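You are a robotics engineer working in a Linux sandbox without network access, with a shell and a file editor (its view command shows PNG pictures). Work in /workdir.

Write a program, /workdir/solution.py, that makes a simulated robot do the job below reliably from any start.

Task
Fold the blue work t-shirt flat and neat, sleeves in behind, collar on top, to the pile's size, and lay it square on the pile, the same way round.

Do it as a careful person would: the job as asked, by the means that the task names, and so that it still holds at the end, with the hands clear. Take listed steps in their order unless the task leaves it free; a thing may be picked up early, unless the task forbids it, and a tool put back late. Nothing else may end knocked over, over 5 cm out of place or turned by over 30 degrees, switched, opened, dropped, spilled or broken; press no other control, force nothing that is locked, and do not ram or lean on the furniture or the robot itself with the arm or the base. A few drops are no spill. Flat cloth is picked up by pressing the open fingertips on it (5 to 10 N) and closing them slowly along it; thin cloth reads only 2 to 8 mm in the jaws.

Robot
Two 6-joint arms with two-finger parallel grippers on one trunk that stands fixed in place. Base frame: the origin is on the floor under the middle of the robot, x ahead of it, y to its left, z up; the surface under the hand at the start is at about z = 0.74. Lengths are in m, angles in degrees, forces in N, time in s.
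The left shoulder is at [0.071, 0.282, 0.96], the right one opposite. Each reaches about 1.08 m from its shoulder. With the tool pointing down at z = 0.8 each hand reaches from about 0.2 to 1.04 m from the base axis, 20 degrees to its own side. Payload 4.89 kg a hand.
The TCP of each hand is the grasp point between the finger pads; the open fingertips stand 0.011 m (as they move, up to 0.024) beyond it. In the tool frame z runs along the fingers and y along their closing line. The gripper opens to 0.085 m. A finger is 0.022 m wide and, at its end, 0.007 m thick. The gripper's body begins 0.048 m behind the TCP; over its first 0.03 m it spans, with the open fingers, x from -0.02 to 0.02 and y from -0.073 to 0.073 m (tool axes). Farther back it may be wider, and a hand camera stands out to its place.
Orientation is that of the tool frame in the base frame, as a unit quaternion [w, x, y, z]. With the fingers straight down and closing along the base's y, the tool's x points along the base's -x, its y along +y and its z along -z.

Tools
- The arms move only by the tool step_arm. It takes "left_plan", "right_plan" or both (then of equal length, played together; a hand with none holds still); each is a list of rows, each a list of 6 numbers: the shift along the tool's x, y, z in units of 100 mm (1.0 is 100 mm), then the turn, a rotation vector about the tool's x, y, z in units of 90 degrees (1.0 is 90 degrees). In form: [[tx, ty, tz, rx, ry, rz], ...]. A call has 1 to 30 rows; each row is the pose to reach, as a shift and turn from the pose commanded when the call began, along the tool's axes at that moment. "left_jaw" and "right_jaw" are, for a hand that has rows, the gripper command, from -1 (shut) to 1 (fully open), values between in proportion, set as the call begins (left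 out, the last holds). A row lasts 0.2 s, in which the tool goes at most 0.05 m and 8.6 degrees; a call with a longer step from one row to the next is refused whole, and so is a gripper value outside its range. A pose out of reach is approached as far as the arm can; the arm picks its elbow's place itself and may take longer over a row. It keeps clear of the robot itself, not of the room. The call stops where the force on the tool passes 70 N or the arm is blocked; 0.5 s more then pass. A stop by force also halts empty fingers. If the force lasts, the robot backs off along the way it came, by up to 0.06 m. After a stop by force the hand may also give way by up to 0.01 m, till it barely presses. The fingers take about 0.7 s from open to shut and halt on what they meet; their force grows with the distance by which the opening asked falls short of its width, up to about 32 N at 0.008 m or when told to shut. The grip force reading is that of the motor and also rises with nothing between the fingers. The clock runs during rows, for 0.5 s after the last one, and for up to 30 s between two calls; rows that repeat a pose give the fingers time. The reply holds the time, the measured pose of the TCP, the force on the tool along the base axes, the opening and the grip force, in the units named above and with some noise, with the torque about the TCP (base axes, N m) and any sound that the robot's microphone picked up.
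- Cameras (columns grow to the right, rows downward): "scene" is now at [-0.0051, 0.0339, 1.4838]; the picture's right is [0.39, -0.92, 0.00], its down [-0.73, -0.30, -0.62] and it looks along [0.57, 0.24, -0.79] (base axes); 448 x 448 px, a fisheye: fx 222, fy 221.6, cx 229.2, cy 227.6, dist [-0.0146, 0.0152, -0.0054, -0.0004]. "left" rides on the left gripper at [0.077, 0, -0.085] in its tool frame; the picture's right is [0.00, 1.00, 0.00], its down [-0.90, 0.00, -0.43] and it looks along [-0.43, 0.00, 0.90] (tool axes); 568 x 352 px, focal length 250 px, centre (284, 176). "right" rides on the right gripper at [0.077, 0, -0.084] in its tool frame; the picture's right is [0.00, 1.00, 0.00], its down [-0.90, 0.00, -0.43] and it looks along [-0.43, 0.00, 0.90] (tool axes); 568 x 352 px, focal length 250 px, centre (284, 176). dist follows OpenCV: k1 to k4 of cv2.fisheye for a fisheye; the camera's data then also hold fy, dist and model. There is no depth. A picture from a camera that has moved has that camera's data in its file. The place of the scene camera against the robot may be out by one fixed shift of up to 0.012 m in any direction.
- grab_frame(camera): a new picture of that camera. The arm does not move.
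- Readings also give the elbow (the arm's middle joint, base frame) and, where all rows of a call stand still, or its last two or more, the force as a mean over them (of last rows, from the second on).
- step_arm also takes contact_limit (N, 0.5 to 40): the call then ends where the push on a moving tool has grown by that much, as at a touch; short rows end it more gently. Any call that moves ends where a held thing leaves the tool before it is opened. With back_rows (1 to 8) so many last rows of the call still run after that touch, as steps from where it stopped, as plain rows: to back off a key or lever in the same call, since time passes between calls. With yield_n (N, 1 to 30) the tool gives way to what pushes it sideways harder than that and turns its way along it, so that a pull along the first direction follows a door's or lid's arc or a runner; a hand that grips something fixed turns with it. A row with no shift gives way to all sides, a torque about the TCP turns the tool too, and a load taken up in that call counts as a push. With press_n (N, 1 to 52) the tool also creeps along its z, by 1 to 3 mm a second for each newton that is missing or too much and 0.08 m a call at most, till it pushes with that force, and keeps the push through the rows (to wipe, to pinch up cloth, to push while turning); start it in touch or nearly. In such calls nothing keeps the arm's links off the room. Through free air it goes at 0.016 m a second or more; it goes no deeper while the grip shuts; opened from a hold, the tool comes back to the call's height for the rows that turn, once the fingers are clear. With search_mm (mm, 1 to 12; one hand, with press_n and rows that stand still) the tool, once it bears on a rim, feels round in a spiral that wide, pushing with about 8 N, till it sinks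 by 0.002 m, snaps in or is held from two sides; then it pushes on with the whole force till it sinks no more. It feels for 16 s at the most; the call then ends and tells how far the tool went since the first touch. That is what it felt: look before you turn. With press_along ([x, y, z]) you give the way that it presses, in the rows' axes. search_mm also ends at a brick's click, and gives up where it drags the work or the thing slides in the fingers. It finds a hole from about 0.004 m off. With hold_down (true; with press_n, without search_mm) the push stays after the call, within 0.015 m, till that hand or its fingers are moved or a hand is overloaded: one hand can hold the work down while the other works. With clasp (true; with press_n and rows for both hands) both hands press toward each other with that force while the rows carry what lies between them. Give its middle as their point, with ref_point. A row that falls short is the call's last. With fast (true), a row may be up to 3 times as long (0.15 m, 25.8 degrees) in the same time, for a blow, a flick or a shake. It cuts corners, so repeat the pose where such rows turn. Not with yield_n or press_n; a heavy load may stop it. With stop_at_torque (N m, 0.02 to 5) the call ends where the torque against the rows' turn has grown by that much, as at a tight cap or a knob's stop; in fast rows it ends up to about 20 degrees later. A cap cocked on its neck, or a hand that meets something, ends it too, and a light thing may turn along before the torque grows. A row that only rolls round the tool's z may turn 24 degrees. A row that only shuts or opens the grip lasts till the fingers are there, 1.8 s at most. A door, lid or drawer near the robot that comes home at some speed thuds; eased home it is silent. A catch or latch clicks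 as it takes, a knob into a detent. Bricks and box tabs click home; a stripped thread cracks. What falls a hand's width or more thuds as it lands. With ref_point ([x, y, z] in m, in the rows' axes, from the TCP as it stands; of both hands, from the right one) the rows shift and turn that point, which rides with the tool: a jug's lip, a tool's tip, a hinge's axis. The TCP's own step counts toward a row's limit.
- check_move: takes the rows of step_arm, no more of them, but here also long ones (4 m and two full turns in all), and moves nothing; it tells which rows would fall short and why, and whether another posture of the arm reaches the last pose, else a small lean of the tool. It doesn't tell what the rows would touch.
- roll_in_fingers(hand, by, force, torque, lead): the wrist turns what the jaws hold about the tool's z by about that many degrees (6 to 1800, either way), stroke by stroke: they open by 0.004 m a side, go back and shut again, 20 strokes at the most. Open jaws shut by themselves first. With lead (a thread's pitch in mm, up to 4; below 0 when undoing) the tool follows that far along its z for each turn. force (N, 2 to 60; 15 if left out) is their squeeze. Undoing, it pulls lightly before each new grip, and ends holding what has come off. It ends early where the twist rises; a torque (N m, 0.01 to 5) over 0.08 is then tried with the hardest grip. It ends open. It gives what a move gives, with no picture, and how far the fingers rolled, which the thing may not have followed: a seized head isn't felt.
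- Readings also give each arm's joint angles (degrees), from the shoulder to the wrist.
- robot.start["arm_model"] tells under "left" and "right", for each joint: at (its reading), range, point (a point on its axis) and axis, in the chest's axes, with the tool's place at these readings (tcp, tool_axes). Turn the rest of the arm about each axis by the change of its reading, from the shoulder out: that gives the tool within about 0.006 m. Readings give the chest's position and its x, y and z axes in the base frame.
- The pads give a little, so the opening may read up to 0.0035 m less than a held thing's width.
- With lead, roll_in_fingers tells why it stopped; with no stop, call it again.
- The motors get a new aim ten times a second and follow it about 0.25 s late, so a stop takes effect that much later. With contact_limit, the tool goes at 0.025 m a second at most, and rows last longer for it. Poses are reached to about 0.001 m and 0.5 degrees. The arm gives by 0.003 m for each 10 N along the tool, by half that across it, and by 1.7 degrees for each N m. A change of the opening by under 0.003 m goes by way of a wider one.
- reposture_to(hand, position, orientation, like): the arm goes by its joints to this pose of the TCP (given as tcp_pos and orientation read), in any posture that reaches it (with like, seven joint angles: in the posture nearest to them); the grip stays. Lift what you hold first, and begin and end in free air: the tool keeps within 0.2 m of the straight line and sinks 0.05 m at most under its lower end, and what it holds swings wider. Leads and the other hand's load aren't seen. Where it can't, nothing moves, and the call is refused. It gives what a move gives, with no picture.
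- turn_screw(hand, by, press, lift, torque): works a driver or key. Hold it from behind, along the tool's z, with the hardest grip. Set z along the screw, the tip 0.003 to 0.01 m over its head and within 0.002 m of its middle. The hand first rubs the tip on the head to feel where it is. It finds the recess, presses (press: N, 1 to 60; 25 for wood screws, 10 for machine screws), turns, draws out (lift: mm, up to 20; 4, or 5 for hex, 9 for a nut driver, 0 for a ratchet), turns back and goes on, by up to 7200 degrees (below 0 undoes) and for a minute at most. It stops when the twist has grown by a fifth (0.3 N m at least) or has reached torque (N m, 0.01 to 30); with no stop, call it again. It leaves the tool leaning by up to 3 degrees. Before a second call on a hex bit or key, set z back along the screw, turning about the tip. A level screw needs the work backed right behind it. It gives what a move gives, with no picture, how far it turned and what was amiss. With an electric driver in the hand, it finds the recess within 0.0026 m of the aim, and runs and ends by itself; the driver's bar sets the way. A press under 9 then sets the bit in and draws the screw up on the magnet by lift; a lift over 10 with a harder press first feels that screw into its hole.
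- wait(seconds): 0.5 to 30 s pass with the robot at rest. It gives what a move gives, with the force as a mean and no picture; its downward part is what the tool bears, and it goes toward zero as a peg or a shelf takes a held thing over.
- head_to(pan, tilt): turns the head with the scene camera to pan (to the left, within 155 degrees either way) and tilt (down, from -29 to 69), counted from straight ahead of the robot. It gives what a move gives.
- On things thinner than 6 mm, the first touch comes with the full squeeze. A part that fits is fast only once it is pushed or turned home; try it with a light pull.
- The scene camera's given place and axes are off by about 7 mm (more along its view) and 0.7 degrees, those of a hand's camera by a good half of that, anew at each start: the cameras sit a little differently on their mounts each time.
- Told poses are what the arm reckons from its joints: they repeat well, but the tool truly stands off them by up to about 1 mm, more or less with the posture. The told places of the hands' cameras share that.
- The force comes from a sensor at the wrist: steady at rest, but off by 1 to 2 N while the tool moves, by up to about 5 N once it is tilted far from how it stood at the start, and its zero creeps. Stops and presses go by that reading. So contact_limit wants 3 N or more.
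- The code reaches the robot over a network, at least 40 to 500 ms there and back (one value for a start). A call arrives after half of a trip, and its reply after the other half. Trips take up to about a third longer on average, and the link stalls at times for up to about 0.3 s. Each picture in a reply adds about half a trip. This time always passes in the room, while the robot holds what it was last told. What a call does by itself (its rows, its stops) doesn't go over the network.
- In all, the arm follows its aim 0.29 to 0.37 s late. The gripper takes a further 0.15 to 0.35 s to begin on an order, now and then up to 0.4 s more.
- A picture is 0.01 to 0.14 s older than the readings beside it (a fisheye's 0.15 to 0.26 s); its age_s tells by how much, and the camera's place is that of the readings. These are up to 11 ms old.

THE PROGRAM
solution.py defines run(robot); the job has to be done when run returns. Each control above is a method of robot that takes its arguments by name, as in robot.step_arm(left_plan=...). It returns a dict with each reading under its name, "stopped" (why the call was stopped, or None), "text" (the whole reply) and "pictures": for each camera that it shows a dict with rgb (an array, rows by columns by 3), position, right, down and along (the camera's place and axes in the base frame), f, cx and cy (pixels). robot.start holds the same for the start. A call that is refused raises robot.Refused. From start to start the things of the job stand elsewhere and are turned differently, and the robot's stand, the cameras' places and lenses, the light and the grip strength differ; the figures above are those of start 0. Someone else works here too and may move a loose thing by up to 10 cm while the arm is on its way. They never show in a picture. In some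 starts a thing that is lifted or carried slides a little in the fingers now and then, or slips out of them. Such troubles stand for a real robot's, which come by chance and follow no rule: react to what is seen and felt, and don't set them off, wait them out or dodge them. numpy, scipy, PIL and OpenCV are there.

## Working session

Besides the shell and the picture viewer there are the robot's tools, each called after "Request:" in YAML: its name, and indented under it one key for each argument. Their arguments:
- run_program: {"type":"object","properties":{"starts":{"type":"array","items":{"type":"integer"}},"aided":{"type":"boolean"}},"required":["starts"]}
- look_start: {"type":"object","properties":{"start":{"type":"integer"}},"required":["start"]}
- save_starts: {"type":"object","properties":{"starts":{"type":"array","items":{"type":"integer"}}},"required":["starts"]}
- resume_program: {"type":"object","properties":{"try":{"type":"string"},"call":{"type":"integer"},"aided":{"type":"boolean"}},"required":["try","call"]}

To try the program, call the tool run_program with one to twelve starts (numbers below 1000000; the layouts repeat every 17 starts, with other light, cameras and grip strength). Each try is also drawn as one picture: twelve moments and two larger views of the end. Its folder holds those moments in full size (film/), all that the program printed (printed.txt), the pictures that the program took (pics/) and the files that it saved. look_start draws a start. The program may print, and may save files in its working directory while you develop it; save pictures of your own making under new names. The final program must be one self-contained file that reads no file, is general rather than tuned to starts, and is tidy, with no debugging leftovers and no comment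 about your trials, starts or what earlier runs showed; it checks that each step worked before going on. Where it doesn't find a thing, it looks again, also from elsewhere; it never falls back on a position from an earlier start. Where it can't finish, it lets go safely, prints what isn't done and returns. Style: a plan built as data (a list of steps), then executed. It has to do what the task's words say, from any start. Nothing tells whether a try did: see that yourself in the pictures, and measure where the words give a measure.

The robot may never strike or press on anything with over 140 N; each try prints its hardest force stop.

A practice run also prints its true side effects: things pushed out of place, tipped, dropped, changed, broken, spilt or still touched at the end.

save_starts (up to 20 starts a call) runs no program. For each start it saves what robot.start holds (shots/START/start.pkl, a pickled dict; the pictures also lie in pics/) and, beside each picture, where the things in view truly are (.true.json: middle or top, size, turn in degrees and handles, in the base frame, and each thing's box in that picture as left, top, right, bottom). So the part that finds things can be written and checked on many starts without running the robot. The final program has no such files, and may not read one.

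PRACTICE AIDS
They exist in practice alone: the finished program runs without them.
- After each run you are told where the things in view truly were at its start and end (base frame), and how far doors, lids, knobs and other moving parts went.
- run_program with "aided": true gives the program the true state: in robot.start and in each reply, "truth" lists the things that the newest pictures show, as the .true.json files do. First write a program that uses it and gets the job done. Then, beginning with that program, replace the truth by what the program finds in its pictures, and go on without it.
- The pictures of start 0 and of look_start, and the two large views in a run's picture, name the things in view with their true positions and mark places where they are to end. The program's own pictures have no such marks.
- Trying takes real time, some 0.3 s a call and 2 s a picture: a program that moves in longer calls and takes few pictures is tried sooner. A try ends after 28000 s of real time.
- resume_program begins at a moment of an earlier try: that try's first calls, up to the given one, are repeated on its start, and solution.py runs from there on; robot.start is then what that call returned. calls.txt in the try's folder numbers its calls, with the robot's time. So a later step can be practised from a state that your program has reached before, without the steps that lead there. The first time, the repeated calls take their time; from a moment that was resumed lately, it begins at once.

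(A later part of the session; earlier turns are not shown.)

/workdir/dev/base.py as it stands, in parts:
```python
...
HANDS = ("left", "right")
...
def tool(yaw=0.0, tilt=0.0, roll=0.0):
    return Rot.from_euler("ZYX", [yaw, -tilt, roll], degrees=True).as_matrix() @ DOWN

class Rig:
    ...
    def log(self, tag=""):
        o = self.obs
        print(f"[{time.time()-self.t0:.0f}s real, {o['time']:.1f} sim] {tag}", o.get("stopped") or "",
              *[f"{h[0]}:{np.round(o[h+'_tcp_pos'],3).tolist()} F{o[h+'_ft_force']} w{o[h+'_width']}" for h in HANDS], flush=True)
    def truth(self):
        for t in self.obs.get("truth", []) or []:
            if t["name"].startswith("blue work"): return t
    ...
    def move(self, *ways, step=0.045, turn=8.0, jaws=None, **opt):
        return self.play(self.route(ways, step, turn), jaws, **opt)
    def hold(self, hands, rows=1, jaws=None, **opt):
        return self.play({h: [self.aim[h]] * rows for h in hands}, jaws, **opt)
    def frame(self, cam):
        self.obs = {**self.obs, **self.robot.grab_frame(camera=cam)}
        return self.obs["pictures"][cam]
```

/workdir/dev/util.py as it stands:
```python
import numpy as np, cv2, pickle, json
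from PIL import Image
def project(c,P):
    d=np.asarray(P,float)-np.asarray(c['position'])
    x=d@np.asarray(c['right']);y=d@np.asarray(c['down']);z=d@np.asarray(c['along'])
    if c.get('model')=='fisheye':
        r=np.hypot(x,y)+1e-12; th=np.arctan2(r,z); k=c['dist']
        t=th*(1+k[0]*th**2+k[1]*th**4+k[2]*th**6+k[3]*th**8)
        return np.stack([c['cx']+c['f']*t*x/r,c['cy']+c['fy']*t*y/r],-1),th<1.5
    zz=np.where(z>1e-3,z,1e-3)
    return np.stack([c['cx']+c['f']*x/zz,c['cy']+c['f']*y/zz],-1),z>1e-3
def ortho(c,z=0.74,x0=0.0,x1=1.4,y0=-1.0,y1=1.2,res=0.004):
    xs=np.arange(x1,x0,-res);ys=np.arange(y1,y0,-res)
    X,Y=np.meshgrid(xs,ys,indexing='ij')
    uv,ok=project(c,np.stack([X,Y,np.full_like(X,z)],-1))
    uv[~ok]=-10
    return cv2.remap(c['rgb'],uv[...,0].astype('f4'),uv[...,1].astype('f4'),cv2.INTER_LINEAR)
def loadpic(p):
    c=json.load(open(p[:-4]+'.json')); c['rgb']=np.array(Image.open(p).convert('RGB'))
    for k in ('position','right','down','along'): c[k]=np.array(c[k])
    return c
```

View /workdir/runs/003_start11/film.png

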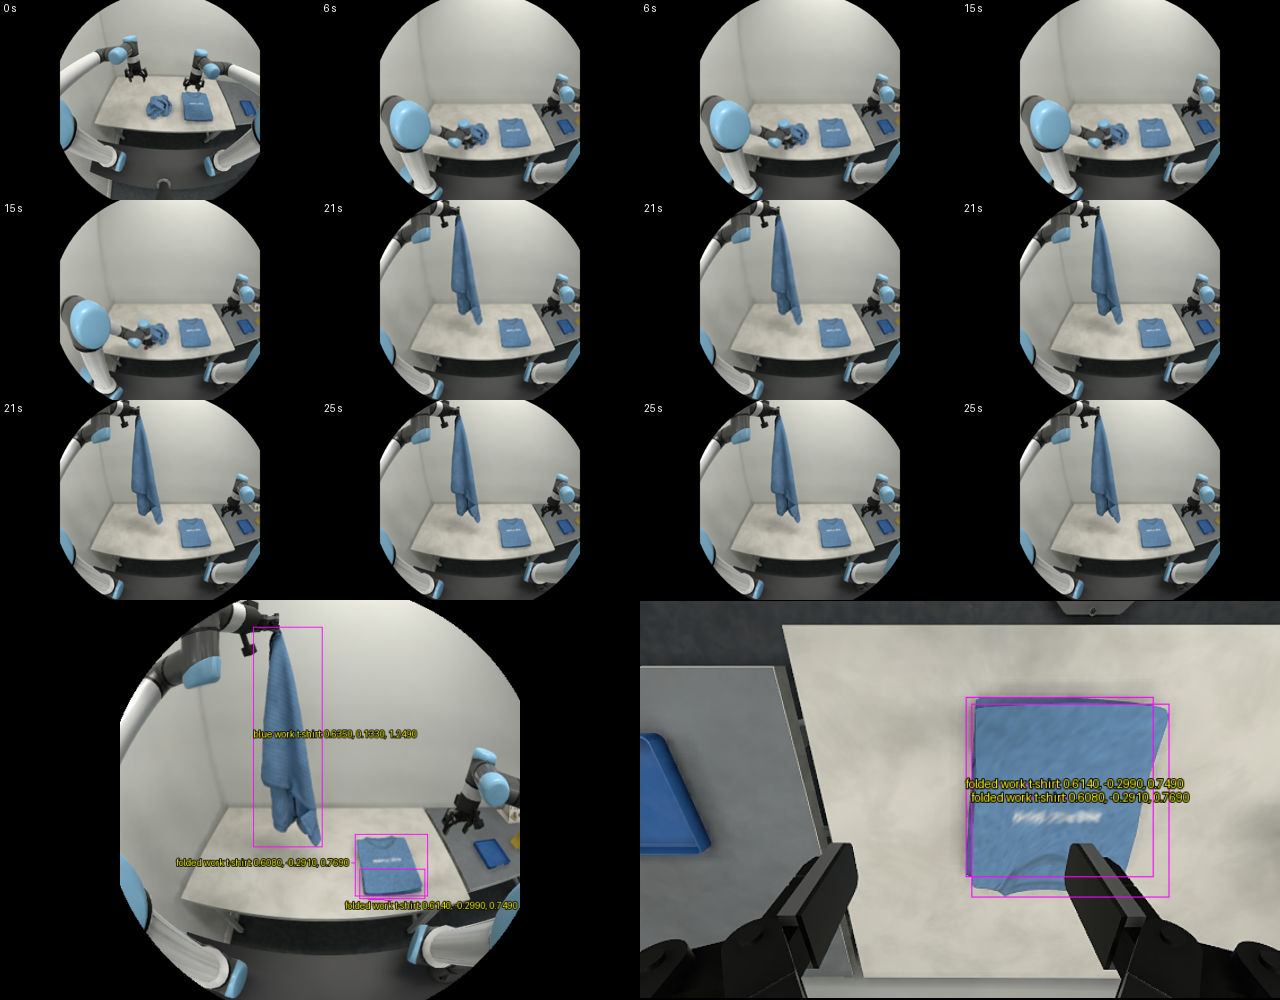

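```bash
cd /workdir; cat > dev/mont.py <<'EOF'
import sys,glob
from PIL import Image, ImageDraw
# usage: mont.py cols scale files...
cols=int(sys.argv[1]); sc=float(sys.argv[2]); fs=sys.argv[3:]
ims=[Image.open(f).convert('RGB') for f in fs]
ims=[i.resize((int(i.width*sc),int(i.height*sc)),Image.LANCZOS) for i in ims]
for i,f in zip(ims,fs): ImageDraw.Draw(i).text((2,2),'/'.join(f.split('/')[-3:]).replace('pics/','').replace('runs/','')[:-4],fill=(255,255,0))
rows=[ims[k:k+cols] for k in range(0,len(ims),cols)]
W=Image.new('RGB',(max(sum(i.width for i in r) for r in rows),sum(max(i.height for i in r) for r in rows)))
y=0
for r in rows:
    x=0
    for i in r: W.paste(i,(x,y)); x+=i.width
    y+=max(i.height for i in r)
W.save('/tmp/a.png'); print(W.size)
EOF
python3 dev/mont.py 2 1.2 runs/003_start11/pics/003_left.png runs/003_start11/pics/010_left.png runs/003_start11/pics/015_scene.png runs/003_start11/film/04_15s.png
```

```text
(1362, 959)
```

View /tmp/a.png

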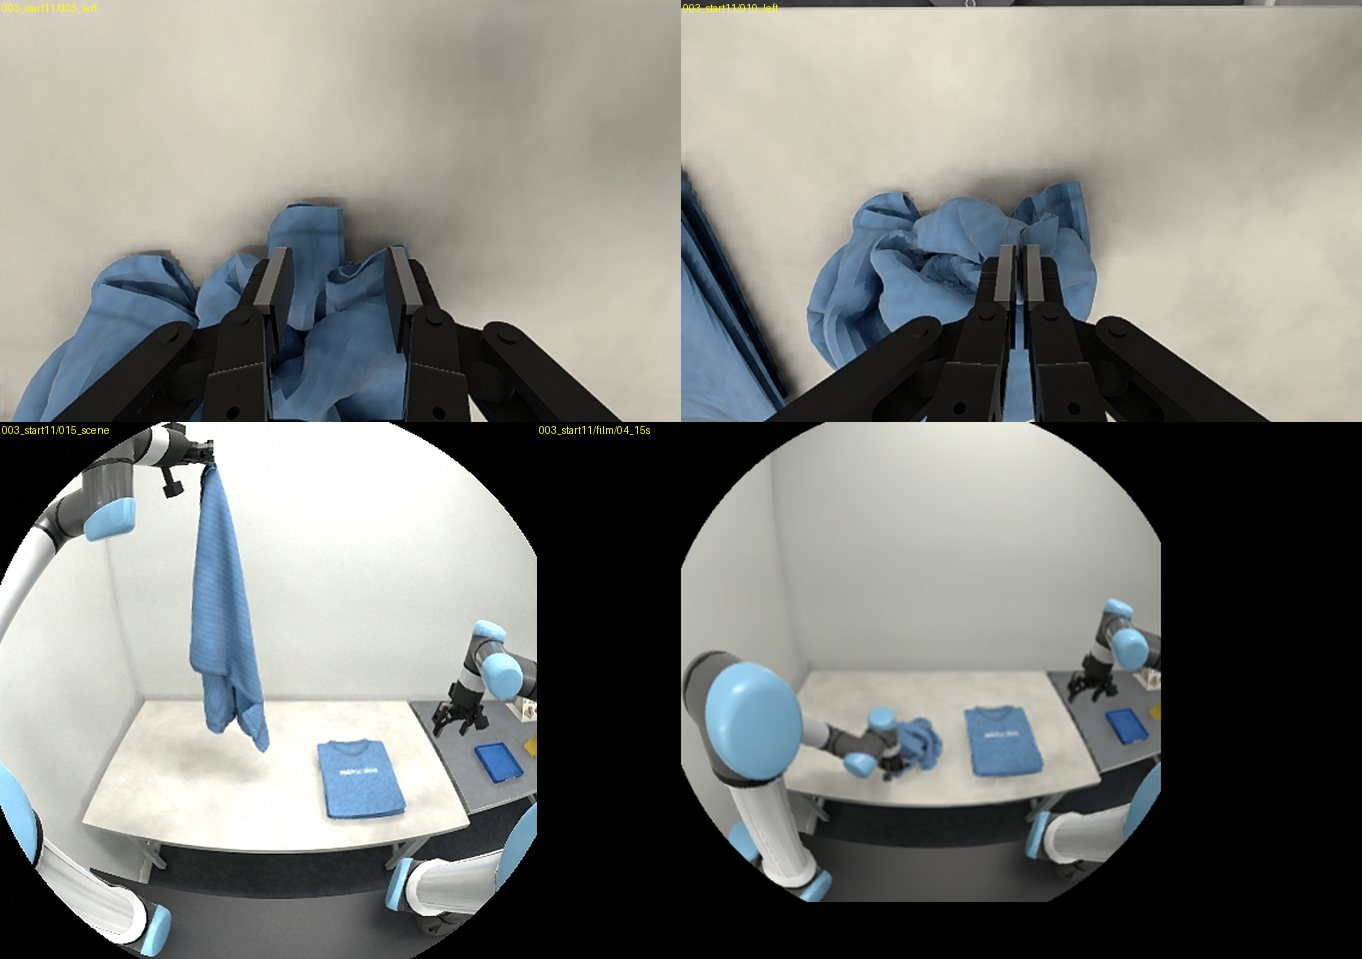

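```bash
cd /workdir; cat > dev/e2.py <<'EOF'
def run(robot):
    g = Rig(robot)
    robot.head_to(pan=10, tilt=25)
    g.move({"left": ([0.6, 0.25, 1.6], tool(-100,90)), "right": ([0.56,-0.15,1.15],tool(80,90))}, turn=6); g.log("turned")
    g.obs = robot.wait(seconds=2)
    g.frame("scene"); g.frame("right"); t=g.truth(); print(t["own_corners"])
    b=np.array(t["own_corners"][1])
    g.move({"right": (b+[0,-0.10,0.02],tool(90,90))}, jaws={"right":0.06})
    g.frame("scene"); g.frame("right"); t=g.truth(); print(t["own_corners"])
    b=np.array(t["own_corners"][1])
    g.move({"right": (b+[0,0.005,0.025],tool(90,90))}, step=0.02)
    g.frame("right"); t=g.truth(); print(t["own_corners"])
    g.hold(["right"],1,jaws={"right":0}); g.log("closed")
    g.frame("right"); t=g.truth(); print(t["own_corners"])
    g.move({"left": ([0.6, 0.42, 1.5], tool(-60,90)), "right": ([0.6,0.04,1.5],tool(60,90))}); g.log("level")
    for d in (0.01,0.02,0.03):
        g.move({"left": ([0.6, 0.42+d, 1.5], None), "right": ([0.6,0.04-d,1.5],None)}); g.log("level")
        if abs(g.obs["left_ft_force"][1])>5: break
    g.frame("scene"); print(g.truth())
EOF
cat dev/base.py dev/e2.py > solution.py
```

```text
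(no output)
```

Request:
resume_program:
  try: "003_start11"
  call: 12
  aided: true

```text
start 11: the program ran to its end; ended at 48 s after 17 calls; force stops 0; side effects: work tee is still touched; picture: runs/004_start11/film.png
truly, at the start (base frame, m): blue work t-shirt middle [0.564, 0.065, 0.781], its own corners (two of the hem, then the upper outer ends) [[0.436, 0.127, 0.742], [0.567, 0.083, 0.741], [0.469, 0.001, 0.743], [0.506, 0.153, 0.741]], the middle of its top edge [0.701, 0.038, 0.749], 13% lying open; folded work t-shirt middle [0.608, -0.291, 0.769], turned -89.0 degrees; folded work t-shirt middle [0.614, -0.299, 0.749], turned -92.0 degrees
truly, at the end (base frame, m): blue work t-shirt middle [0.605, 0.146, 1.283], its own corners (two of the hem, then the upper outer ends) [[0.589, 0.308, 1.53], [0.61, 0.09, 1.352], [0.604, 0.126, 0.99], [0.643, 0.098, 1.268]], the middle of its top edge [0.614, 0.179, 1.093], 9% lying open
[27s real, 30.9 sim] turned  l:[0.6, 0.25, 1.6] F[-0.2, -0.6, 0.3] w0.002 r:[0.56, -0.151, 1.15] F[-1.5, 1.2, 0.7] w0.0851
[[0.595, 0.223, 1.585], [0.632, 0.174, 1.15], [0.485, 0.218, 0.825], [0.649, 0.192, 1.066]]
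[[0.595, 0.223, 1.585], [0.625, 0.169, 1.15], [0.488, 0.238, 0.825], [0.645, 0.184, 1.066]]
[[0.595, 0.223, 1.585], [0.631, 0.18, 1.15], [0.48, 0.226, 0.826], [0.651, 0.197, 1.066]]
[77s real, 43.3 sim] closed  l:[0.6, 0.25, 1.6] F[-0.3, -0.2, -0.1] w0.002 r:[0.624, 0.173, 1.177] F[-0.6, 1.1, 0.2] w0.0073
[[0.595, 0.223, 1.585], [0.626, 0.181, 1.15], [0.499, 0.207, 0.824], [0.65, 0.198, 1.069]]
[88s real, 44.8 sim] level  l:[0.6, 0.314, 1.562] F[0.3, 0.3, 0.9] w0.002 r:[0.615, 0.129, 1.289] F[-1.5, 0.8, -0.9] w0.0073
[98s real, 46.4 sim] level stopped in row 4 (left hand): the arm was blocked (forearm on something outside); the commanded pose is now the measured one l:[0.593, 0.337, 1.547] F[-0.2, -1.0, 1.9] w0.002 r:[0.61, 0.09, 1.365] F[-1.9, 1.7, -0.3] w0.0073
[104s real, 47.4 sim] level stopped in row 2 (left hand): the arm was blocked (forearm on something outside); the commanded pose is now the measured one l:[0.589, 0.336, 1.546] F[0.1, 0.2, 2.6] w0.002 r:[0.607, 0.085, 1.377] F[-2.3, 0.3, 0.6] w0.0073
[111s real, 48.3 sim] level stopped in row 2 (left hand): the arm was blocked (forearm on something outside); the commanded pose is now the measured one l:[0.587, 0.335, 1.546] F[-0.7, -0.1, 1.0] w0.002 r:[0.608, 0.083, 1.38] F[-1.1, -0.1, -0.3] w0.0073
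{'name': 'blue work t-shirt', 'centre': [0.606, 0.145, 1.283], 'corners': [[0.64, 0.069, 1.082], [0.61, 0.313, 1.511], [0.587, 0.322, 1.534], [0.544, 0.06, 1.104]], 'top_z': 1.56, 'own_corners': [[0.589, 0.308, 1.53], [0.61, 0.091, 1.353], [0.595, 0.115, 0.99], [0.642, 0.098, 1.269]], 'lies_open': 0.09, 'neck': [0.608, 0.175, 1.093]}
```

```bash
cd /workdir; cat runs/004_start11/calls.txt | tr '\n' ';'; python3 dev/mont.py 4 0.8 $(ls runs/004_start11/pics/*.png | tail -8)
```

```text
1 1.2 s head_to;2 3.4 s step_arm;3 3.5 s grab_frame;4 5.9 s step_arm;5 7.6 s step_arm;6 14.7 s step_arm;7 16.0 s step_arm;8 16.1 s grab_frame;9 20.7 s step_arm;10 20.8 s grab_frame;11 24.4 s wait;12 24.5 s grab_frame;13 25.8 s head_to;14 30.9 s step_arm;15 33.5 s wait;16 33.6 s grab_frame;17 33.8 s grab_frame;18 35.1 s step_arm;19 35.2 s grab_frame;20 35.3 s grab_frame;21 39.3 s step_arm;22 39.4 s grab_frame;23 43.3 s step_arm;24 43.4 s grab_frame;25 44.8 s step_arm;26 46.4 s step_arm;27 47.4 s step_arm;28 48.3 s step_arm;29 48.4 s grab_frame;(1720, 716)
```

View /tmp/a.png

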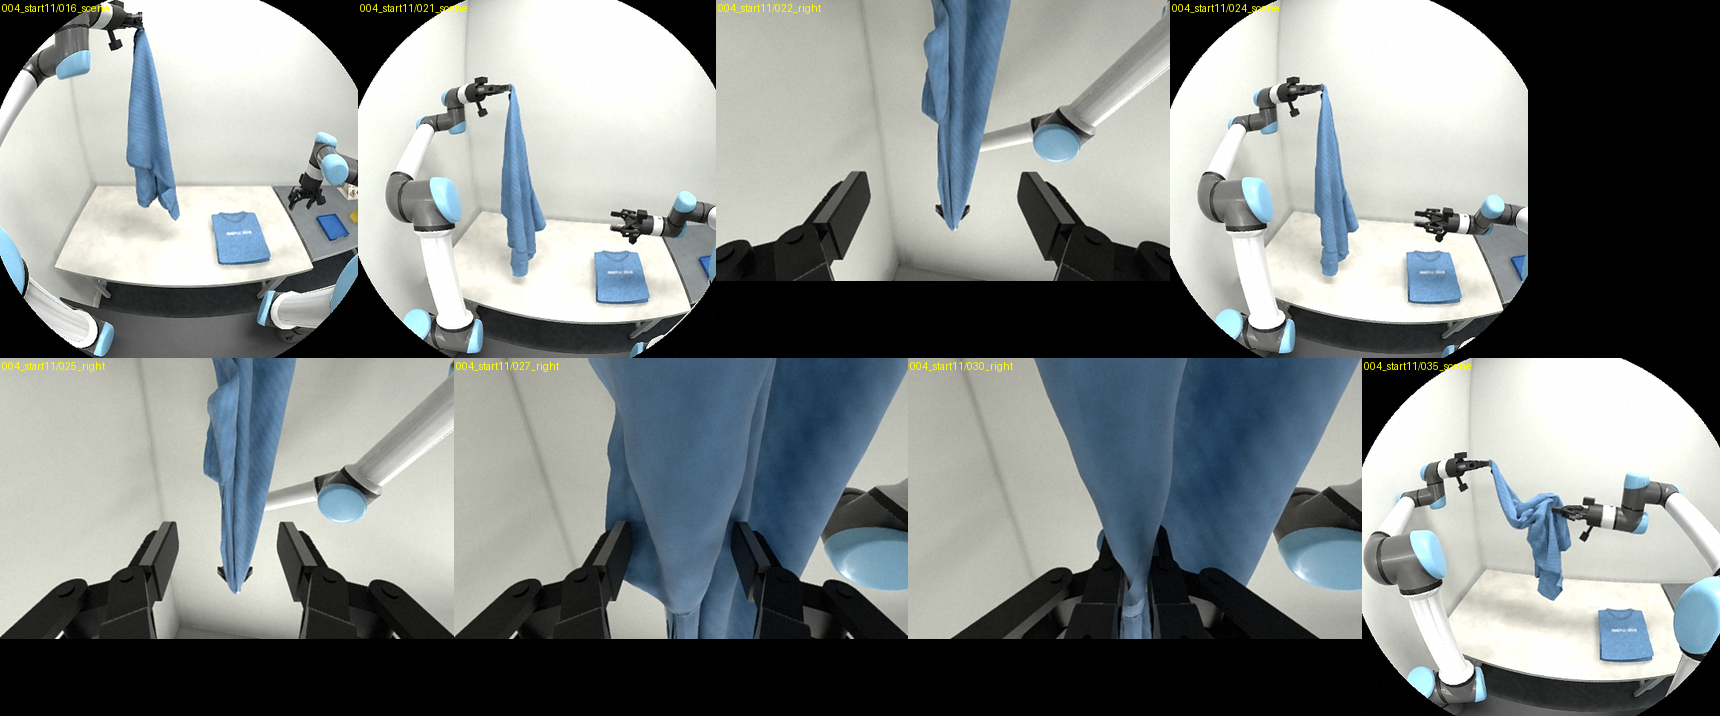

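```bash
cd /workdir; python3 - <<'EOF'
import sys; sys.path.insert(0,'dev')
from util import *
out={}
for i in range(17):
    d=pickle.load(open(f'shots/{i}/start.pkl','rb'))
    T=json.load(open(f'shots/{i}/pics/000_scene.true.json'))['things']
    o=ortho(d['pictures']['scene']).astype(float).mean(2)
    o=np.log(cv2.GaussianBlur(o,(0,0),1)+5)
    xs=np.arange(1.4,0,-.004);ys=np.arange(1.2,-1,-.004)
    c=(ys>-0.2)&(ys<0.2)
    p=np.median(o[:,c],1); gr=p[:-2]-p[2:]; gr[xs[1:-1]>0.7]=0
    k=np.argmax(gr>0.4*gr.max()); x0=xs[k+2]
    r=(xs>x0+0.1)&(xs<x0+0.7)
    g=np.median(o[r][:,:-2]-o[r][:,2:],0); g[ys[1:-1]>T[1]['centre'][1]-0.2]=0
    yr=ys[np.argmax(g)+1]
    pc=np.array(T[1]['centre'][:2]); a=np.radians(T[1]['yaw']+90); u=np.array([np.cos(a),np.sin(a)]); v=np.array([-u[1],u[0]])
    C={n:pc+s*0.186*u+t*0.143*v for n,s,t in (('FL',1,1),('FR',1,-1),('NL',-1,1),('NR',-1,-1))}
    L=np.array([.06,.42]);R=np.array([.06,-.42])
    pl=max(C['FL'][1],C['NL'][1])
    print(f"{i:2d} x0 {x0:.2f} yL {yr+1.4:.2f} pileLeft {pl:5.2f} free {yr+1.4-pl:.2f} pile {pc} {T[1]['yaw']+90:4.0f} | L->FL {np.linalg.norm(C['FL']-L):.2f} NL {np.linalg.norm(C['NL']-L):.2f} NR {np.linalg.norm(C['NR']-L):.2f}| R->FL {np.linalg.norm(C['FL']-R):.2f} FR {np.linalg.norm(C['FR']-R):.2f} NR {np.linalg.norm(C['NR']-R):.2f} | heap {T[0]['centre'][:2]}")
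    out[i]=dict(x0=x0,yL=yr+1.4,pile=pc.tolist(),yaw=T[1]['yaw']+90,heap=T[0]['centre'])
json.dump(out,open('dev/layouts.json','w'))
EOF
```

```text
 0 x0 0.50 yL 0.70 pileLeft -0.20 free 0.90 pile [ 0.838 -0.392]   17 | L->FL 1.10 NL 0.92 NR 1.19| R->FL 0.94 FR 1.00 NR 0.66 | heap [0.715, 0.051]
 1 x0 0.42 yL 0.61 pileLeft -0.33 free 0.94 pile [ 0.765 -0.476]   -1 | L->FL 1.17 NL 0.91 NR 1.16| R->FL 0.90 FR 0.91 NR 0.55 | heap [0.686, -0.116]
 2 x0 0.17 yL 0.54 pileLeft -0.38 free 0.92 pile [ 0.487 -0.538]    6 | L->FL 1.00 NL 0.87 NR 1.15| R->FL 0.60 FR 0.67 NR 0.38 | heap [0.408, -0.195]
 3 x0 0.42 yL 0.68 pileLeft -0.22 free 0.90 pile [ 0.745 -0.392]  -10 | L->FL 1.14 NL 0.83 NR 1.04| R->FL 0.90 FR 0.86 NR 0.48 | heap [0.706, -0.01]
 4 x0 0.53 yL 0.81 pileLeft -0.10 free 0.91 pile [ 0.869 -0.297]   19 | L->FL 1.07 NL 0.87 NR 1.14| R->FL 0.99 FR 1.03 NR 0.68 | heap [0.799, 0.089]
 5 x0 0.25 yL 0.70 pileLeft -0.11 free 0.81 pile [ 0.527 -0.293]   13 | L->FL 0.81 NL 0.67 NR 0.95| R->FL 0.69 FR 0.68 NR 0.32 | heap [0.415, -0.04]
 6 x0 0.24 yL 0.70 pileLeft -0.20 free 0.90 pile [ 0.514 -0.379]  -14 | L->FL 0.97 NL 0.69 NR 0.92| R->FL 0.68 FR 0.62 NR 0.24 | heap [0.527, 0.036]
 7 x0 0.49 yL 0.70 pileLeft -0.24 free 0.94 pile [ 0.862 -0.406]    9 | L->FL 1.17 NL 0.93 NR 1.18| R->FL 0.98 FR 1.01 NR 0.66 | heap [0.741, 0.06]
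 8 x0 0.54 yL 0.95 pileLeft  0.13 free 0.82 pile [ 0.856 -0.039]   -7 | L->FL 1.05 NL 0.69 NR 0.83| R->FL 1.12 FR 0.99 NR 0.65 | heap [0.824, 0.298]
 9 x0 0.46 yL 0.75 pileLeft -0.09 free 0.84 pile [ 0.836 -0.277]   16 | L->FL 1.05 NL 0.83 NR 1.09| R->FL 0.97 FR 1.00 NR 0.64 | heap [0.748, 0.112]
10 x0 0.22 yL 0.72 pileLeft -0.14 free 0.86 pile [ 0.491 -0.289]   -2 | L->FL 0.85 NL 0.61 NR 0.88| R->FL 0.68 FR 0.61 NR 0.24 | heap [0.501, 0.043]
11 x0 0.31 yL 0.70 pileLeft -0.14 free 0.84 pile [ 0.608 -0.291]    1 | L->FL 0.92 NL 0.67 NR 0.93| R->FL 0.78 FR 0.74 NR 0.36 | heap [0.564, 0.065]
12 x0 0.40 yL 0.59 pileLeft -0.23 free 0.82 pile [ 0.709 -0.379]    3 | L->FL 1.05 NL 0.81 NR 1.06| R->FL 0.85 FR 0.85 NR 0.48 | heap [0.707, -0.117]
13 x0 0.43 yL 0.69 pileLeft -0.16 free 0.85 pile [ 0.777 -0.33 ]   10 | L->FL 1.05 NL 0.82 NR 1.08| R->FL 0.91 FR 0.93 NR 0.56 | heap [0.714, -0.026]
14 x0 0.17 yL 0.58 pileLeft -0.35 free 0.93 pile [ 0.502 -0.54 ]  -16 | L->FL 1.10 NL 0.83 NR 1.07| R->FL 0.66 FR 0.66 NR 0.30 | heap [0.373, -0.162]
15 x0 0.24 yL 0.70 pileLeft -0.15 free 0.85 pile [ 0.512 -0.346]   20 | L->FL 0.81 NL 0.73 NR 1.02| R->FL 0.64 FR 0.68 NR 0.35 | heap [0.478, -0.057]
16 x0 0.48 yL 0.86 pileLeft  0.03 free 0.83 pile [ 0.845 -0.133]    5 | L->FL 1.04 NL 0.73 NR 0.94| R->FL 1.06 FR 1.00 NR 0.63 | heap [0.668, 0.182]
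```

```bash
cd /workdir
python3 - <<'EOF'
import json
L=json.load(open('dev/layouts.json'))
open('dev/lay.py','w').write("LAY="+repr([(v['heap'][0],v['heap'][1],round(v['x0']+.015,3),round(v['yL'],3)) for v in L.values()])+"\n")
EOF
cat > dev/e3.py <<'EOF'
def pinch(g, pts, opening=0.04, z=0.7655):
    g.move({h: ([p[0],p[1],0.86],r) for h,(p,r) in pts.items()},{h: ([p[0],p[1],0.785],r) for h,(p,r) in pts.items()}, jaws={h:opening for h in pts}); g.log("above")
    g.move({h: ([p[0],p[1],z],r) for h,(p,r) in pts.items()}, step=0.01); g.log("down")
    g.hold(list(pts),1,jaws={h:0 for h in pts}); g.log("shut")
def run(robot):
    g = Rig(robot)
    t = g.truth()
    _,_,x0,yl=min(LAY,key=lambda l:np.hypot(l[0]-t["centre"][0],l[1]-t["centre"][1]))
    yc=yl-0.43
    c=np.array(t["centre"])
    robot.head_to(pan=10, tilt=42)
    def inward(p,d=0.012): p=np.array(p); return p+(c-p)/np.linalg.norm(c-p)*d
    a=inward(t["own_corners"][3],0.005)
    g.move({"left":([a[0],a[1],1.0],tool(0)),"right":([0.5,-0.3,1.05],None)})
    pinch(g,{"left":(a,tool(-60))})
    g.move({"left":([a[0]-0.02,a[1]+0.03,0.80],None)},{"left":([a[0]-0.02,a[1]+0.15,0.82],tool(-30))})
    g.frame("scene"); t=g.truth()
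    b=inward(t["own_corners"][2])
    g.move({"right":([b[0],b[1],0.98],tool(20))})
    pinch(g,{"right":(b,tool(20))})
    g.move({"left":([0.5,yc+0.1,1.05],tool(0)),"right":([0.5,yc-0.27,1.05],tool(20))},{"left":([0.55,yc+0.27,1.38],tool(0,35)),"right":([0.55,yc-0.27,1.38],tool(20,35))}); g.log("up")
    g.frame("scene"); print(g.truth()["own_corners"])
    d=0.27
    while d<0.36:
        d+=0.012
        g.move({"left":([0.55,yc+d,1.38],None),"right":([0.55,yc-d,1.38],None)}); g.log(f"stretch {2*d:.3f}")
        if g.obs["right_ft_force"][1]-g.obs["left_ft_force"][1]>7: break
    g.frame("scene"); print(g.truth()["own_corners"])
    def both(x,z,t): return {"left":([x,yc+d,z],tool(0,t)),"right":([x,yc-d,z],tool(20,t))}
    g.move(both(x0+0.08,1.36,10),both(x0+0.1,1.25,0),both(x0+0.52,0.83,0),both(x0+0.58,0.78,0),step=0.035); g.log("laid")
    g.hold(HANDS,1,jaws={h:0.04 for h in HANDS}); g.log("open")
    g.move(both(x0+0.58,0.9,0),{"left":([0.55,yc+0.2,1.25],tool(0)),"right":([0.55,yc-0.4,1.25],tool(0))}); g.log("away")
    for cam in ("left","right","scene"): g.frame(cam)
    print(g.truth())
EOF
cat dev/base.py dev/lay.py dev/e3.py > solution.py
```

```text
(no output)
```

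Request:
run_program:
  starts: [11,10,6,15]
  aided: true

```text
start 11: the program ran to its end; ended at 34 s after 21 calls; force stops 0; side effects: none; picture: runs/005_start11/film.png
truly, at the start (base frame, m): blue work t-shirt middle [0.564, 0.065, 0.781], its own corners (two of the hem, then the upper outer ends) [[0.436, 0.127, 0.742], [0.567, 0.083, 0.741], [0.469, 0.001, 0.743], [0.506, 0.153, 0.741]], the middle of its top edge [0.701, 0.038, 0.749], 13% lying open; folded work t-shirt middle [0.608, -0.291, 0.769], turned -89.0 degrees; folded work t-shirt middle [0.614, -0.299, 0.749], turned -92.0 degrees
truly, at the end (base frame, m): blue work t-shirt middle [0.81, 0.372, 0.752], its own corners (two of the hem, then the upper outer ends) [[0.735, 0.242, 0.763], [0.927, 0.047, 0.756], [0.575, 0.24, 0.741], [0.794, 0.584, 0.773]], the middle of its top edge [0.643, 0.51, 0.747], 47% lying open; folded work t-shirt middle [0.608, -0.291, 0.769], turned -89.0 degrees; folded work t-shirt middle [0.614, -0.299, 0.749], turned -92.0 degrees
[7s real, 5.2 sim] above  l:[0.508, 0.149, 0.786] F[0.4, 0.6, 0.7] w0.0403 r:[0.5, -0.3, 1.05] F[0.5, 0.2, -0.4] w0.0851
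[19s real, 6.3 sim] down  l:[0.509, 0.149, 0.771] F[-1.4, 1.3, 14.1] w0.0413 r:[0.5, -0.3, 1.05] F[-0.2, 0.1, -0.4] w0.0851
[47s real, 8.8 sim] shut  l:[0.509, 0.149, 0.772] F[-2.1, 0.0, 15.0] w0.0043 r:[0.5, -0.3, 1.05] F[0.5, 0.1, 0.3] w0.0851
[161s real, 14.9 sim] above  l:[0.488, 0.3, 0.814] F[0.8, 0.5, -0.2] w0.0043 r:[0.478, 0.008, 0.785] F[-0.1, -0.1, 0.8] w0.0399
[178s real, 16.0 sim] down  l:[0.488, 0.3, 0.814] F[-0.3, -0.1, -0.8] w0.0043 r:[0.478, 0.008, 0.766] F[0.1, -0.2, 3.0] w0.0399
[199s real, 18.3 sim] shut  l:[0.488, 0.3, 0.814] F[-0.5, -0.1, -0.8] w0.0043 r:[0.478, 0.008, 0.768] F[0.2, -0.3, 5.3] w0.0063
[250s real, 22.2 sim] up  l:[0.55, 0.536, 1.382] F[-0.2, -14.7, -2.0] w0.0043 r:[0.549, 0.005, 1.38] F[-1.4, 14.9, 0.1] w0.0069
[[0.537, 0.228, 1.192], [0.572, 0.089, 1.328], [0.552, 0.005, 1.348], [0.573, 0.539, 1.231]]
[263s real, 23.3 sim] stretch 0.564  l:[0.55, 0.547, 1.382] F[0.1, -19.0, -1.2] w0.0043 r:[0.55, -0.011, 1.38] F[-1.2, 18.6, 0.5] w0.0056
[[0.509, 0.231, 1.201], [0.597, -0.05, 1.305], [0.656, 0.338, 1.014], [0.569, 0.545, 1.231]]
[324s real, 29.9 sim] laid  l:[0.906, 0.564, 0.779] F[-2.3, -12.8, 2.0] w0.0043 r:[0.896, -0.024, 0.79] F[0.0, 12.1, -0.8] w0.0026
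[344s real, 32.1 sim] open  l:[0.906, 0.565, 0.779] F[0.7, 0.5, -0.2] w0.0403 r:[0.896, -0.024, 0.79] F[-0.2, -0.8, -0.3] w0.0399
[351s real, 33.2 sim] away  l:[0.906, 0.564, 0.817] F[0.0, 0.2, -0.2] w0.0403 r:[0.895, -0.025, 0.802] F[0.1, -0.8, 0.3] w0.0399
{'name': 'blue work t-shirt', 'centre': [0.81, 0.372, 0.752], 'corners': [[0.937, 0.531, 0.757], [0.791, 0.631, 0.765], [0.57, 0.214, 0.748], [0.927, 0.028, 0.754]], 'top_z': 0.785, 'own_corners': [[0.735, 0.242, 0.763], [0.927, 0.047, 0.756], [0.575, 0.24, 0.741], [0.794, 0.584, 0.773]], 'lies_open': 0.47, 'neck': [0.643, 0.51, 0.747]}

start 10: the program ran to its end; ended at 48 s after 22 calls; force stops 0; side effects: none; picture: runs/005_start10/film.png
truly, at the start (base frame, m): blue work t-shirt middle [0.501, 0.043, 0.781], its own corners (two of the hem, then the upper outer ends) [[0.368, 0.093, 0.742], [0.503, 0.061, 0.741], [0.412, -0.029, 0.743], [0.436, 0.125, 0.741]], the middle of its top edge [0.64, 0.028, 0.749], 13% lying open; folded work t-shirt middle [0.491, -0.289, 0.769], turned -92.0 degrees; folded work t-shirt middle [0.496, -0.3, 0.749], turned -95.0 degrees
truly, at the end (base frame, m): blue work t-shirt middle [0.707, 0.41, 0.75], its own corners (two of the hem, then the upper outer ends) [[0.642, 0.291, 0.765], [0.839, 0.047, 0.753], [0.408, 0.287, 0.744], [0.694, 0.574, 0.757]], the middle of its top edge [0.533, 0.537, 0.742], 52% lying open
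[8s real, 6.1 sim] above  l:[0.44, 0.121, 0.786] F[0.1, -0.3, 1.2] w0.04 r:[0.5, -0.3, 1.05] F[0.0, 0.2, 1.4] w0.0851
[24s real, 7.6 sim] down  l:[0.44, 0.121, 0.771] F[-0.3, -0.6, 15.3] w0.0403 r:[0.5, -0.3, 1.05] F[-0.3, -0.2, 0.2] w0.0851
[93s real, 13.6 sim] shut  l:[0.44, 0.12, 0.772] F[-1.6, -0.3, 18.3] w0.0063 r:[0.5, -0.3, 1.05] F[-0.6, -0.9, 0.2] w0.0851
[151s real, 20.7 sim] above  l:[0.418, 0.272, 0.814] F[0.1, -0.4, -0.5] w0.0052 r:[0.421, -0.022, 0.785] F[-0.6, -0.1, 0.9] w0.04
[162s real, 22.1 sim] down  l:[0.418, 0.272, 0.814] F[-0.3, -0.6, -0.2] w0.0052 r:[0.421, -0.022, 0.767] F[-0.6, 0.2, 4.1] w0.0403
[189s real, 24.9 sim] shut  l:[0.418, 0.272, 0.814] F[0.0, -0.3, -0.2] w0.0052 r:[0.421, -0.021, 0.768] F[-0.2, 0.0, 6.4] w0.0067
[232s real, 29.9 sim] up  l:[0.549, 0.56, 1.381] F[0.0, -15.0, -0.2] w0.0041 r:[0.549, 0.028, 1.38] F[0.7, 16.7, 0.1] w0.0063
[[0.535, 0.258, 1.181], [0.57, 0.103, 1.324], [0.556, 0.026, 1.349], [0.569, 0.573, 1.23]]
[248s real, 31.5 sim] stretch 0.564  l:[0.55, 0.578, 1.38] F[0.0, -11.0, 0.1] w0.0041 r:[0.55, 0.01, 1.381] F[1.2, 11.0, 0.4] w0.0037
[[0.515, 0.27, 1.181], [0.59, -0.005, 1.276], [0.588, 0.42, 0.968], [0.543, 0.547, 1.236]]
[322s real, 40.1 sim] laid  l:[0.816, 0.578, 0.78] F[-1.7, -10.8, 1.8] w0.0041 r:[0.816, 0.012, 0.782] F[-0.9, 11.0, 0.0] w0.0037
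[344s real, 42.5 sim] open  l:[0.816, 0.578, 0.781] F[0.0, 0.1, 0.5] w0.04 r:[0.816, 0.013, 0.782] F[-0.6, 0.1, 0.6] w0.0396
[355s real, 46.2 sim] away  l:[0.551, 0.498, 1.248] F[-0.1, 0.4, -0.1] w0.04 r:[0.551, -0.11, 1.249] F[0.1, -0.5, 0.3] w0.0396
{'name': 'blue work t-shirt', 'centre': [0.707, 0.41, 0.75], 'corners': [[0.854, 0.563, 0.762], [0.596, 0.622, 0.756], [0.41, 0.262, 0.742], [0.839, 0.047, 0.753]], 'top_z': 0.786, 'own_corners': [[0.642, 0.291, 0.765], [0.839, 0.047, 0.753], [0.408, 0.287, 0.744], [0.694, 0.574, 0.757]], 'lies_open': 0.52, 'neck': [0.533, 0.537, 0.742]}

start 6: the program ran to its end; ended at 40 s after 22 calls; force stops 0; side effects: none; picture: runs/005_start6/film.png
truly, at the start (base frame, m): blue work t-shirt middle [0.527, 0.036, 0.781], its own corners (two of the hem, then the upper outer ends) [[0.398, 0.096, 0.742], [0.53, 0.054, 0.741], [0.433, -0.03, 0.743], [0.468, 0.123, 0.741]], the middle of its top edge [0.665, 0.011, 0.749], 13% lying open; folded work t-shirt middle [0.514, -0.379, 0.769], turned -104.0 degrees; folded work t-shirt middle [0.515, -0.382, 0.749], turned -107.0 degrees
truly, at the end (base frame, m): blue work t-shirt middle [0.74, 0.351, 0.754], its own corners (two of the hem, then the upper outer ends) [[0.649, 0.25, 0.774], [0.779, 0.045, 0.742], [0.647, 0.093, 0.741], [0.717, 0.604, 0.759]], the middle of its top edge [0.659, 0.363, 0.741], 40% lying open
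[7s real, 6.4 sim] above  l:[0.47, 0.119, 0.785] F[0.3, 0.1, 0.4] w0.0403 r:[0.5, -0.3, 1.05] F[-0.1, 0.0, 0.1] w0.0853
[20s real, 7.6 sim] down  l:[0.471, 0.118, 0.772] F[-2.2, 1.0, 15.2] w0.0418 r:[0.499, -0.299, 1.05] F[0.0, -0.3, -0.3] w0.0853
[67s real, 11.4 sim] shut  l:[0.471, 0.118, 0.772] F[-1.5, 0.7, 17.3] w0.005 r:[0.499, -0.3, 1.05] F[0.1, -0.2, 0.1] w0.0853
[181s real, 17.6 sim] above  l:[0.45, 0.269, 0.814] F[-0.6, 0.5, -1.0] w0.0047 r:[0.442, -0.024, 0.785] F[-0.1, 0.2, 0.5] w0.0403
[201s real, 18.8 sim] down  l:[0.45, 0.269, 0.814] F[0.4, 0.3, -1.2] w0.0047 r:[0.441, -0.023, 0.766] F[0.0, 0.3, 2.2] w0.0403
[233s real, 20.3 sim] shut  l:[0.45, 0.269, 0.814] F[0.0, 0.2, -1.1] w0.0047 r:[0.442, -0.022, 0.768] F[-0.5, 1.3, 6.0] w0.0072
[289s real, 24.4 sim] up  l:[0.551, 0.54, 1.381] F[-0.1, -15.4, -1.5] w0.005 r:[0.549, 0.009, 1.381] F[-0.1, 15.9, -3.1] w0.0072
[[0.543, 0.232, 1.184], [0.573, 0.079, 1.319], [0.561, 0.007, 1.345], [0.526, 0.561, 1.25]]
[303s real, 25.6 sim] stretch 0.564  l:[0.55, 0.554, 1.38] F[0.6, -21.7, -0.8] w0.0058 r:[0.55, -0.006, 1.38] F[-0.1, 21.5, -2.9] w0.0065
[[0.548, 0.234, 1.19], [0.566, 0.079, 1.319], [0.563, -0.002, 1.343], [0.528, 0.574, 1.248]]
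[383s real, 33.6 sim] laid  l:[0.831, 0.558, 0.78] F[-1.4, -3.6, 0.7] w0.0043 r:[0.832, -0.01, 0.78] F[-0.3, 4.3, -0.1] w0.0014
[396s real, 35.7 sim] open  l:[0.831, 0.558, 0.78] F[-0.4, 0.1, -0.3] w0.0403 r:[0.831, -0.01, 0.779] F[0.0, 0.2, 0.0] w0.0396
[405s real, 39.3 sim] away  l:[0.553, 0.468, 1.249] F[-0.1, 0.5, -1.4] w0.0403 r:[0.55, -0.121, 1.249] F[-0.1, -0.4, -0.3] w0.0396
{'name': 'blue work t-shirt', 'centre': [0.74, 0.351, 0.754], 'corners': [[0.859, 0.089, 0.756], [0.813, 0.608, 0.753], [0.712, 0.645, 0.742], [0.655, 0.083, 0.742]], 'top_z': 0.791, 'own_corners': [[0.649, 0.25, 0.774], [0.779, 0.045, 0.742], [0.647, 0.093, 0.741], [0.717, 0.604, 0.759]], 'lies_open': 0.4, 'neck': [0.659, 0.363, 0.741]}

start 15: the program ran to its end; ended at 42 s after 22 calls; force stops 0; side effects: none; picture: runs/005_start15/film.png
truly, at the start (base frame, m): blue work t-shirt middle [0.478, -0.057, 0.781], its own corners (two of the hem, then the upper outer ends) [[0.338, -0.034, 0.742], [0.476, -0.039, 0.741], [0.405, -0.145, 0.743], [0.398, 0.011, 0.741]], the middle of its top edge [0.617, -0.044, 0.749], 13% lying open; folded work t-shirt middle [0.512, -0.346, 0.769], turned -70.0 degrees; folded work t-shirt middle [0.516, -0.355, 0.749], turned -73.0 degrees
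truly, at the end (base frame, m): blue work t-shirt middle [0.738, 0.355, 0.75], its own corners (two of the hem, then the upper outer ends) [[0.672, 0.239, 0.758], [0.841, -0.019, 0.745], [0.49, 0.236, 0.741], [0.657, 0.574, 0.759]], the middle of its top edge [0.571, 0.477, 0.742], 51% lying open
[9s real, 6.4 sim] above  l:[0.402, 0.008, 0.785] F[0.5, -0.1, 1.0] w0.04 r:[0.5, -0.3, 1.05] F[-0.4, -0.3, 0.4] w0.0852
[23s real, 7.6 sim] down  l:[0.402, 0.008, 0.772] F[-1.2, 0.8, 15.7] w0.0408 r:[0.5, -0.3, 1.05] F[-0.6, 0.0, 0.1] w0.0852
[94s real, 13.3 sim] shut  l:[0.402, 0.007, 0.772] F[-1.9, 0.2, 18.6] w0.0072 r:[0.5, -0.3, 1.05] F[-0.3, -0.5, 0.4] w0.0852
[139s real, 19.1 sim] above  l:[0.381, 0.158, 0.814] F[0.1, -0.5, -0.6] w0.006 r:[0.412, -0.138, 0.785] F[0.1, 0.4, 1.3] w0.0396
[150s real, 20.2 sim] down  l:[0.381, 0.158, 0.814] F[0.2, -0.3, -0.5] w0.006 r:[0.411, -0.138, 0.768] F[0.3, -0.6, 5.6] w0.04
[170s real, 22.4 sim] shut  l:[0.381, 0.158, 0.814] F[0.1, 0.1, -0.3] w0.006 r:[0.411, -0.137, 0.769] F[-1.3, 2.2, 8.4] w0.0048
[214s real, 26.6 sim] up  l:[0.549, 0.538, 1.382] F[-2.4, -10.1, -0.2] w0.0036 r:[0.549, 0.003, 1.379] F[-0.5, 12.4, 0.5] w0.0036
[[0.547, 0.243, 1.179], [0.577, 0.082, 1.311], [0.558, 0.004, 1.348], [0.551, 0.555, 1.159]]
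[226s real, 27.7 sim] stretch 0.564  l:[0.549, 0.548, 1.382] F[-2.5, -16.0, -0.9] w0.004 r:[0.549, -0.006, 1.38] F[-0.2, 17.4, 1.1] w0.004
[[0.566, 0.241, 1.191], [0.56, -0.029, 1.296], [0.625, 0.362, 0.981], [0.56, 0.584, 1.163]]
[295s real, 35.7 sim] laid  l:[0.836, 0.55, 0.779] F[-1.0, -20.8, 0.3] w0.004 r:[0.834, -0.01, 0.783] F[-0.6, 22.1, 0.0] w0.004
[314s real, 37.8 sim] open  l:[0.836, 0.55, 0.779] F[0.0, -0.4, 0.1] w0.0396 r:[0.834, -0.011, 0.782] F[-0.8, -0.2, 1.0] w0.0396
[328s real, 41.4 sim] away  l:[0.552, 0.464, 1.246] F[0.0, 0.3, -0.1] w0.0396 r:[0.55, -0.136, 1.25] F[0.6, 0.2, 0.4] w0.0396
{'name': 'blue work t-shirt', 'centre': [0.738, 0.355, 0.75], 'corners': [[0.885, 0.45, 0.758], [0.724, 0.633, 0.75], [0.475, 0.211, 0.749], [0.846, -0.019, 0.755]], 'top_z': 0.787, 'own_corners': [[0.672, 0.239, 0.758], [0.841, -0.019, 0.745], [0.49, 0.236, 0.741], [0.657, 0.574, 0.759]], 'lies_open': 0.51, 'neck': [0.571, 0.477, 0.742]}
```

```bash
cd /workdir; python3 dev/mont.py 3 0.9 $(ls runs/005_start10/pics/*.png | tail -6)
```

```text
(1425, 806)
```

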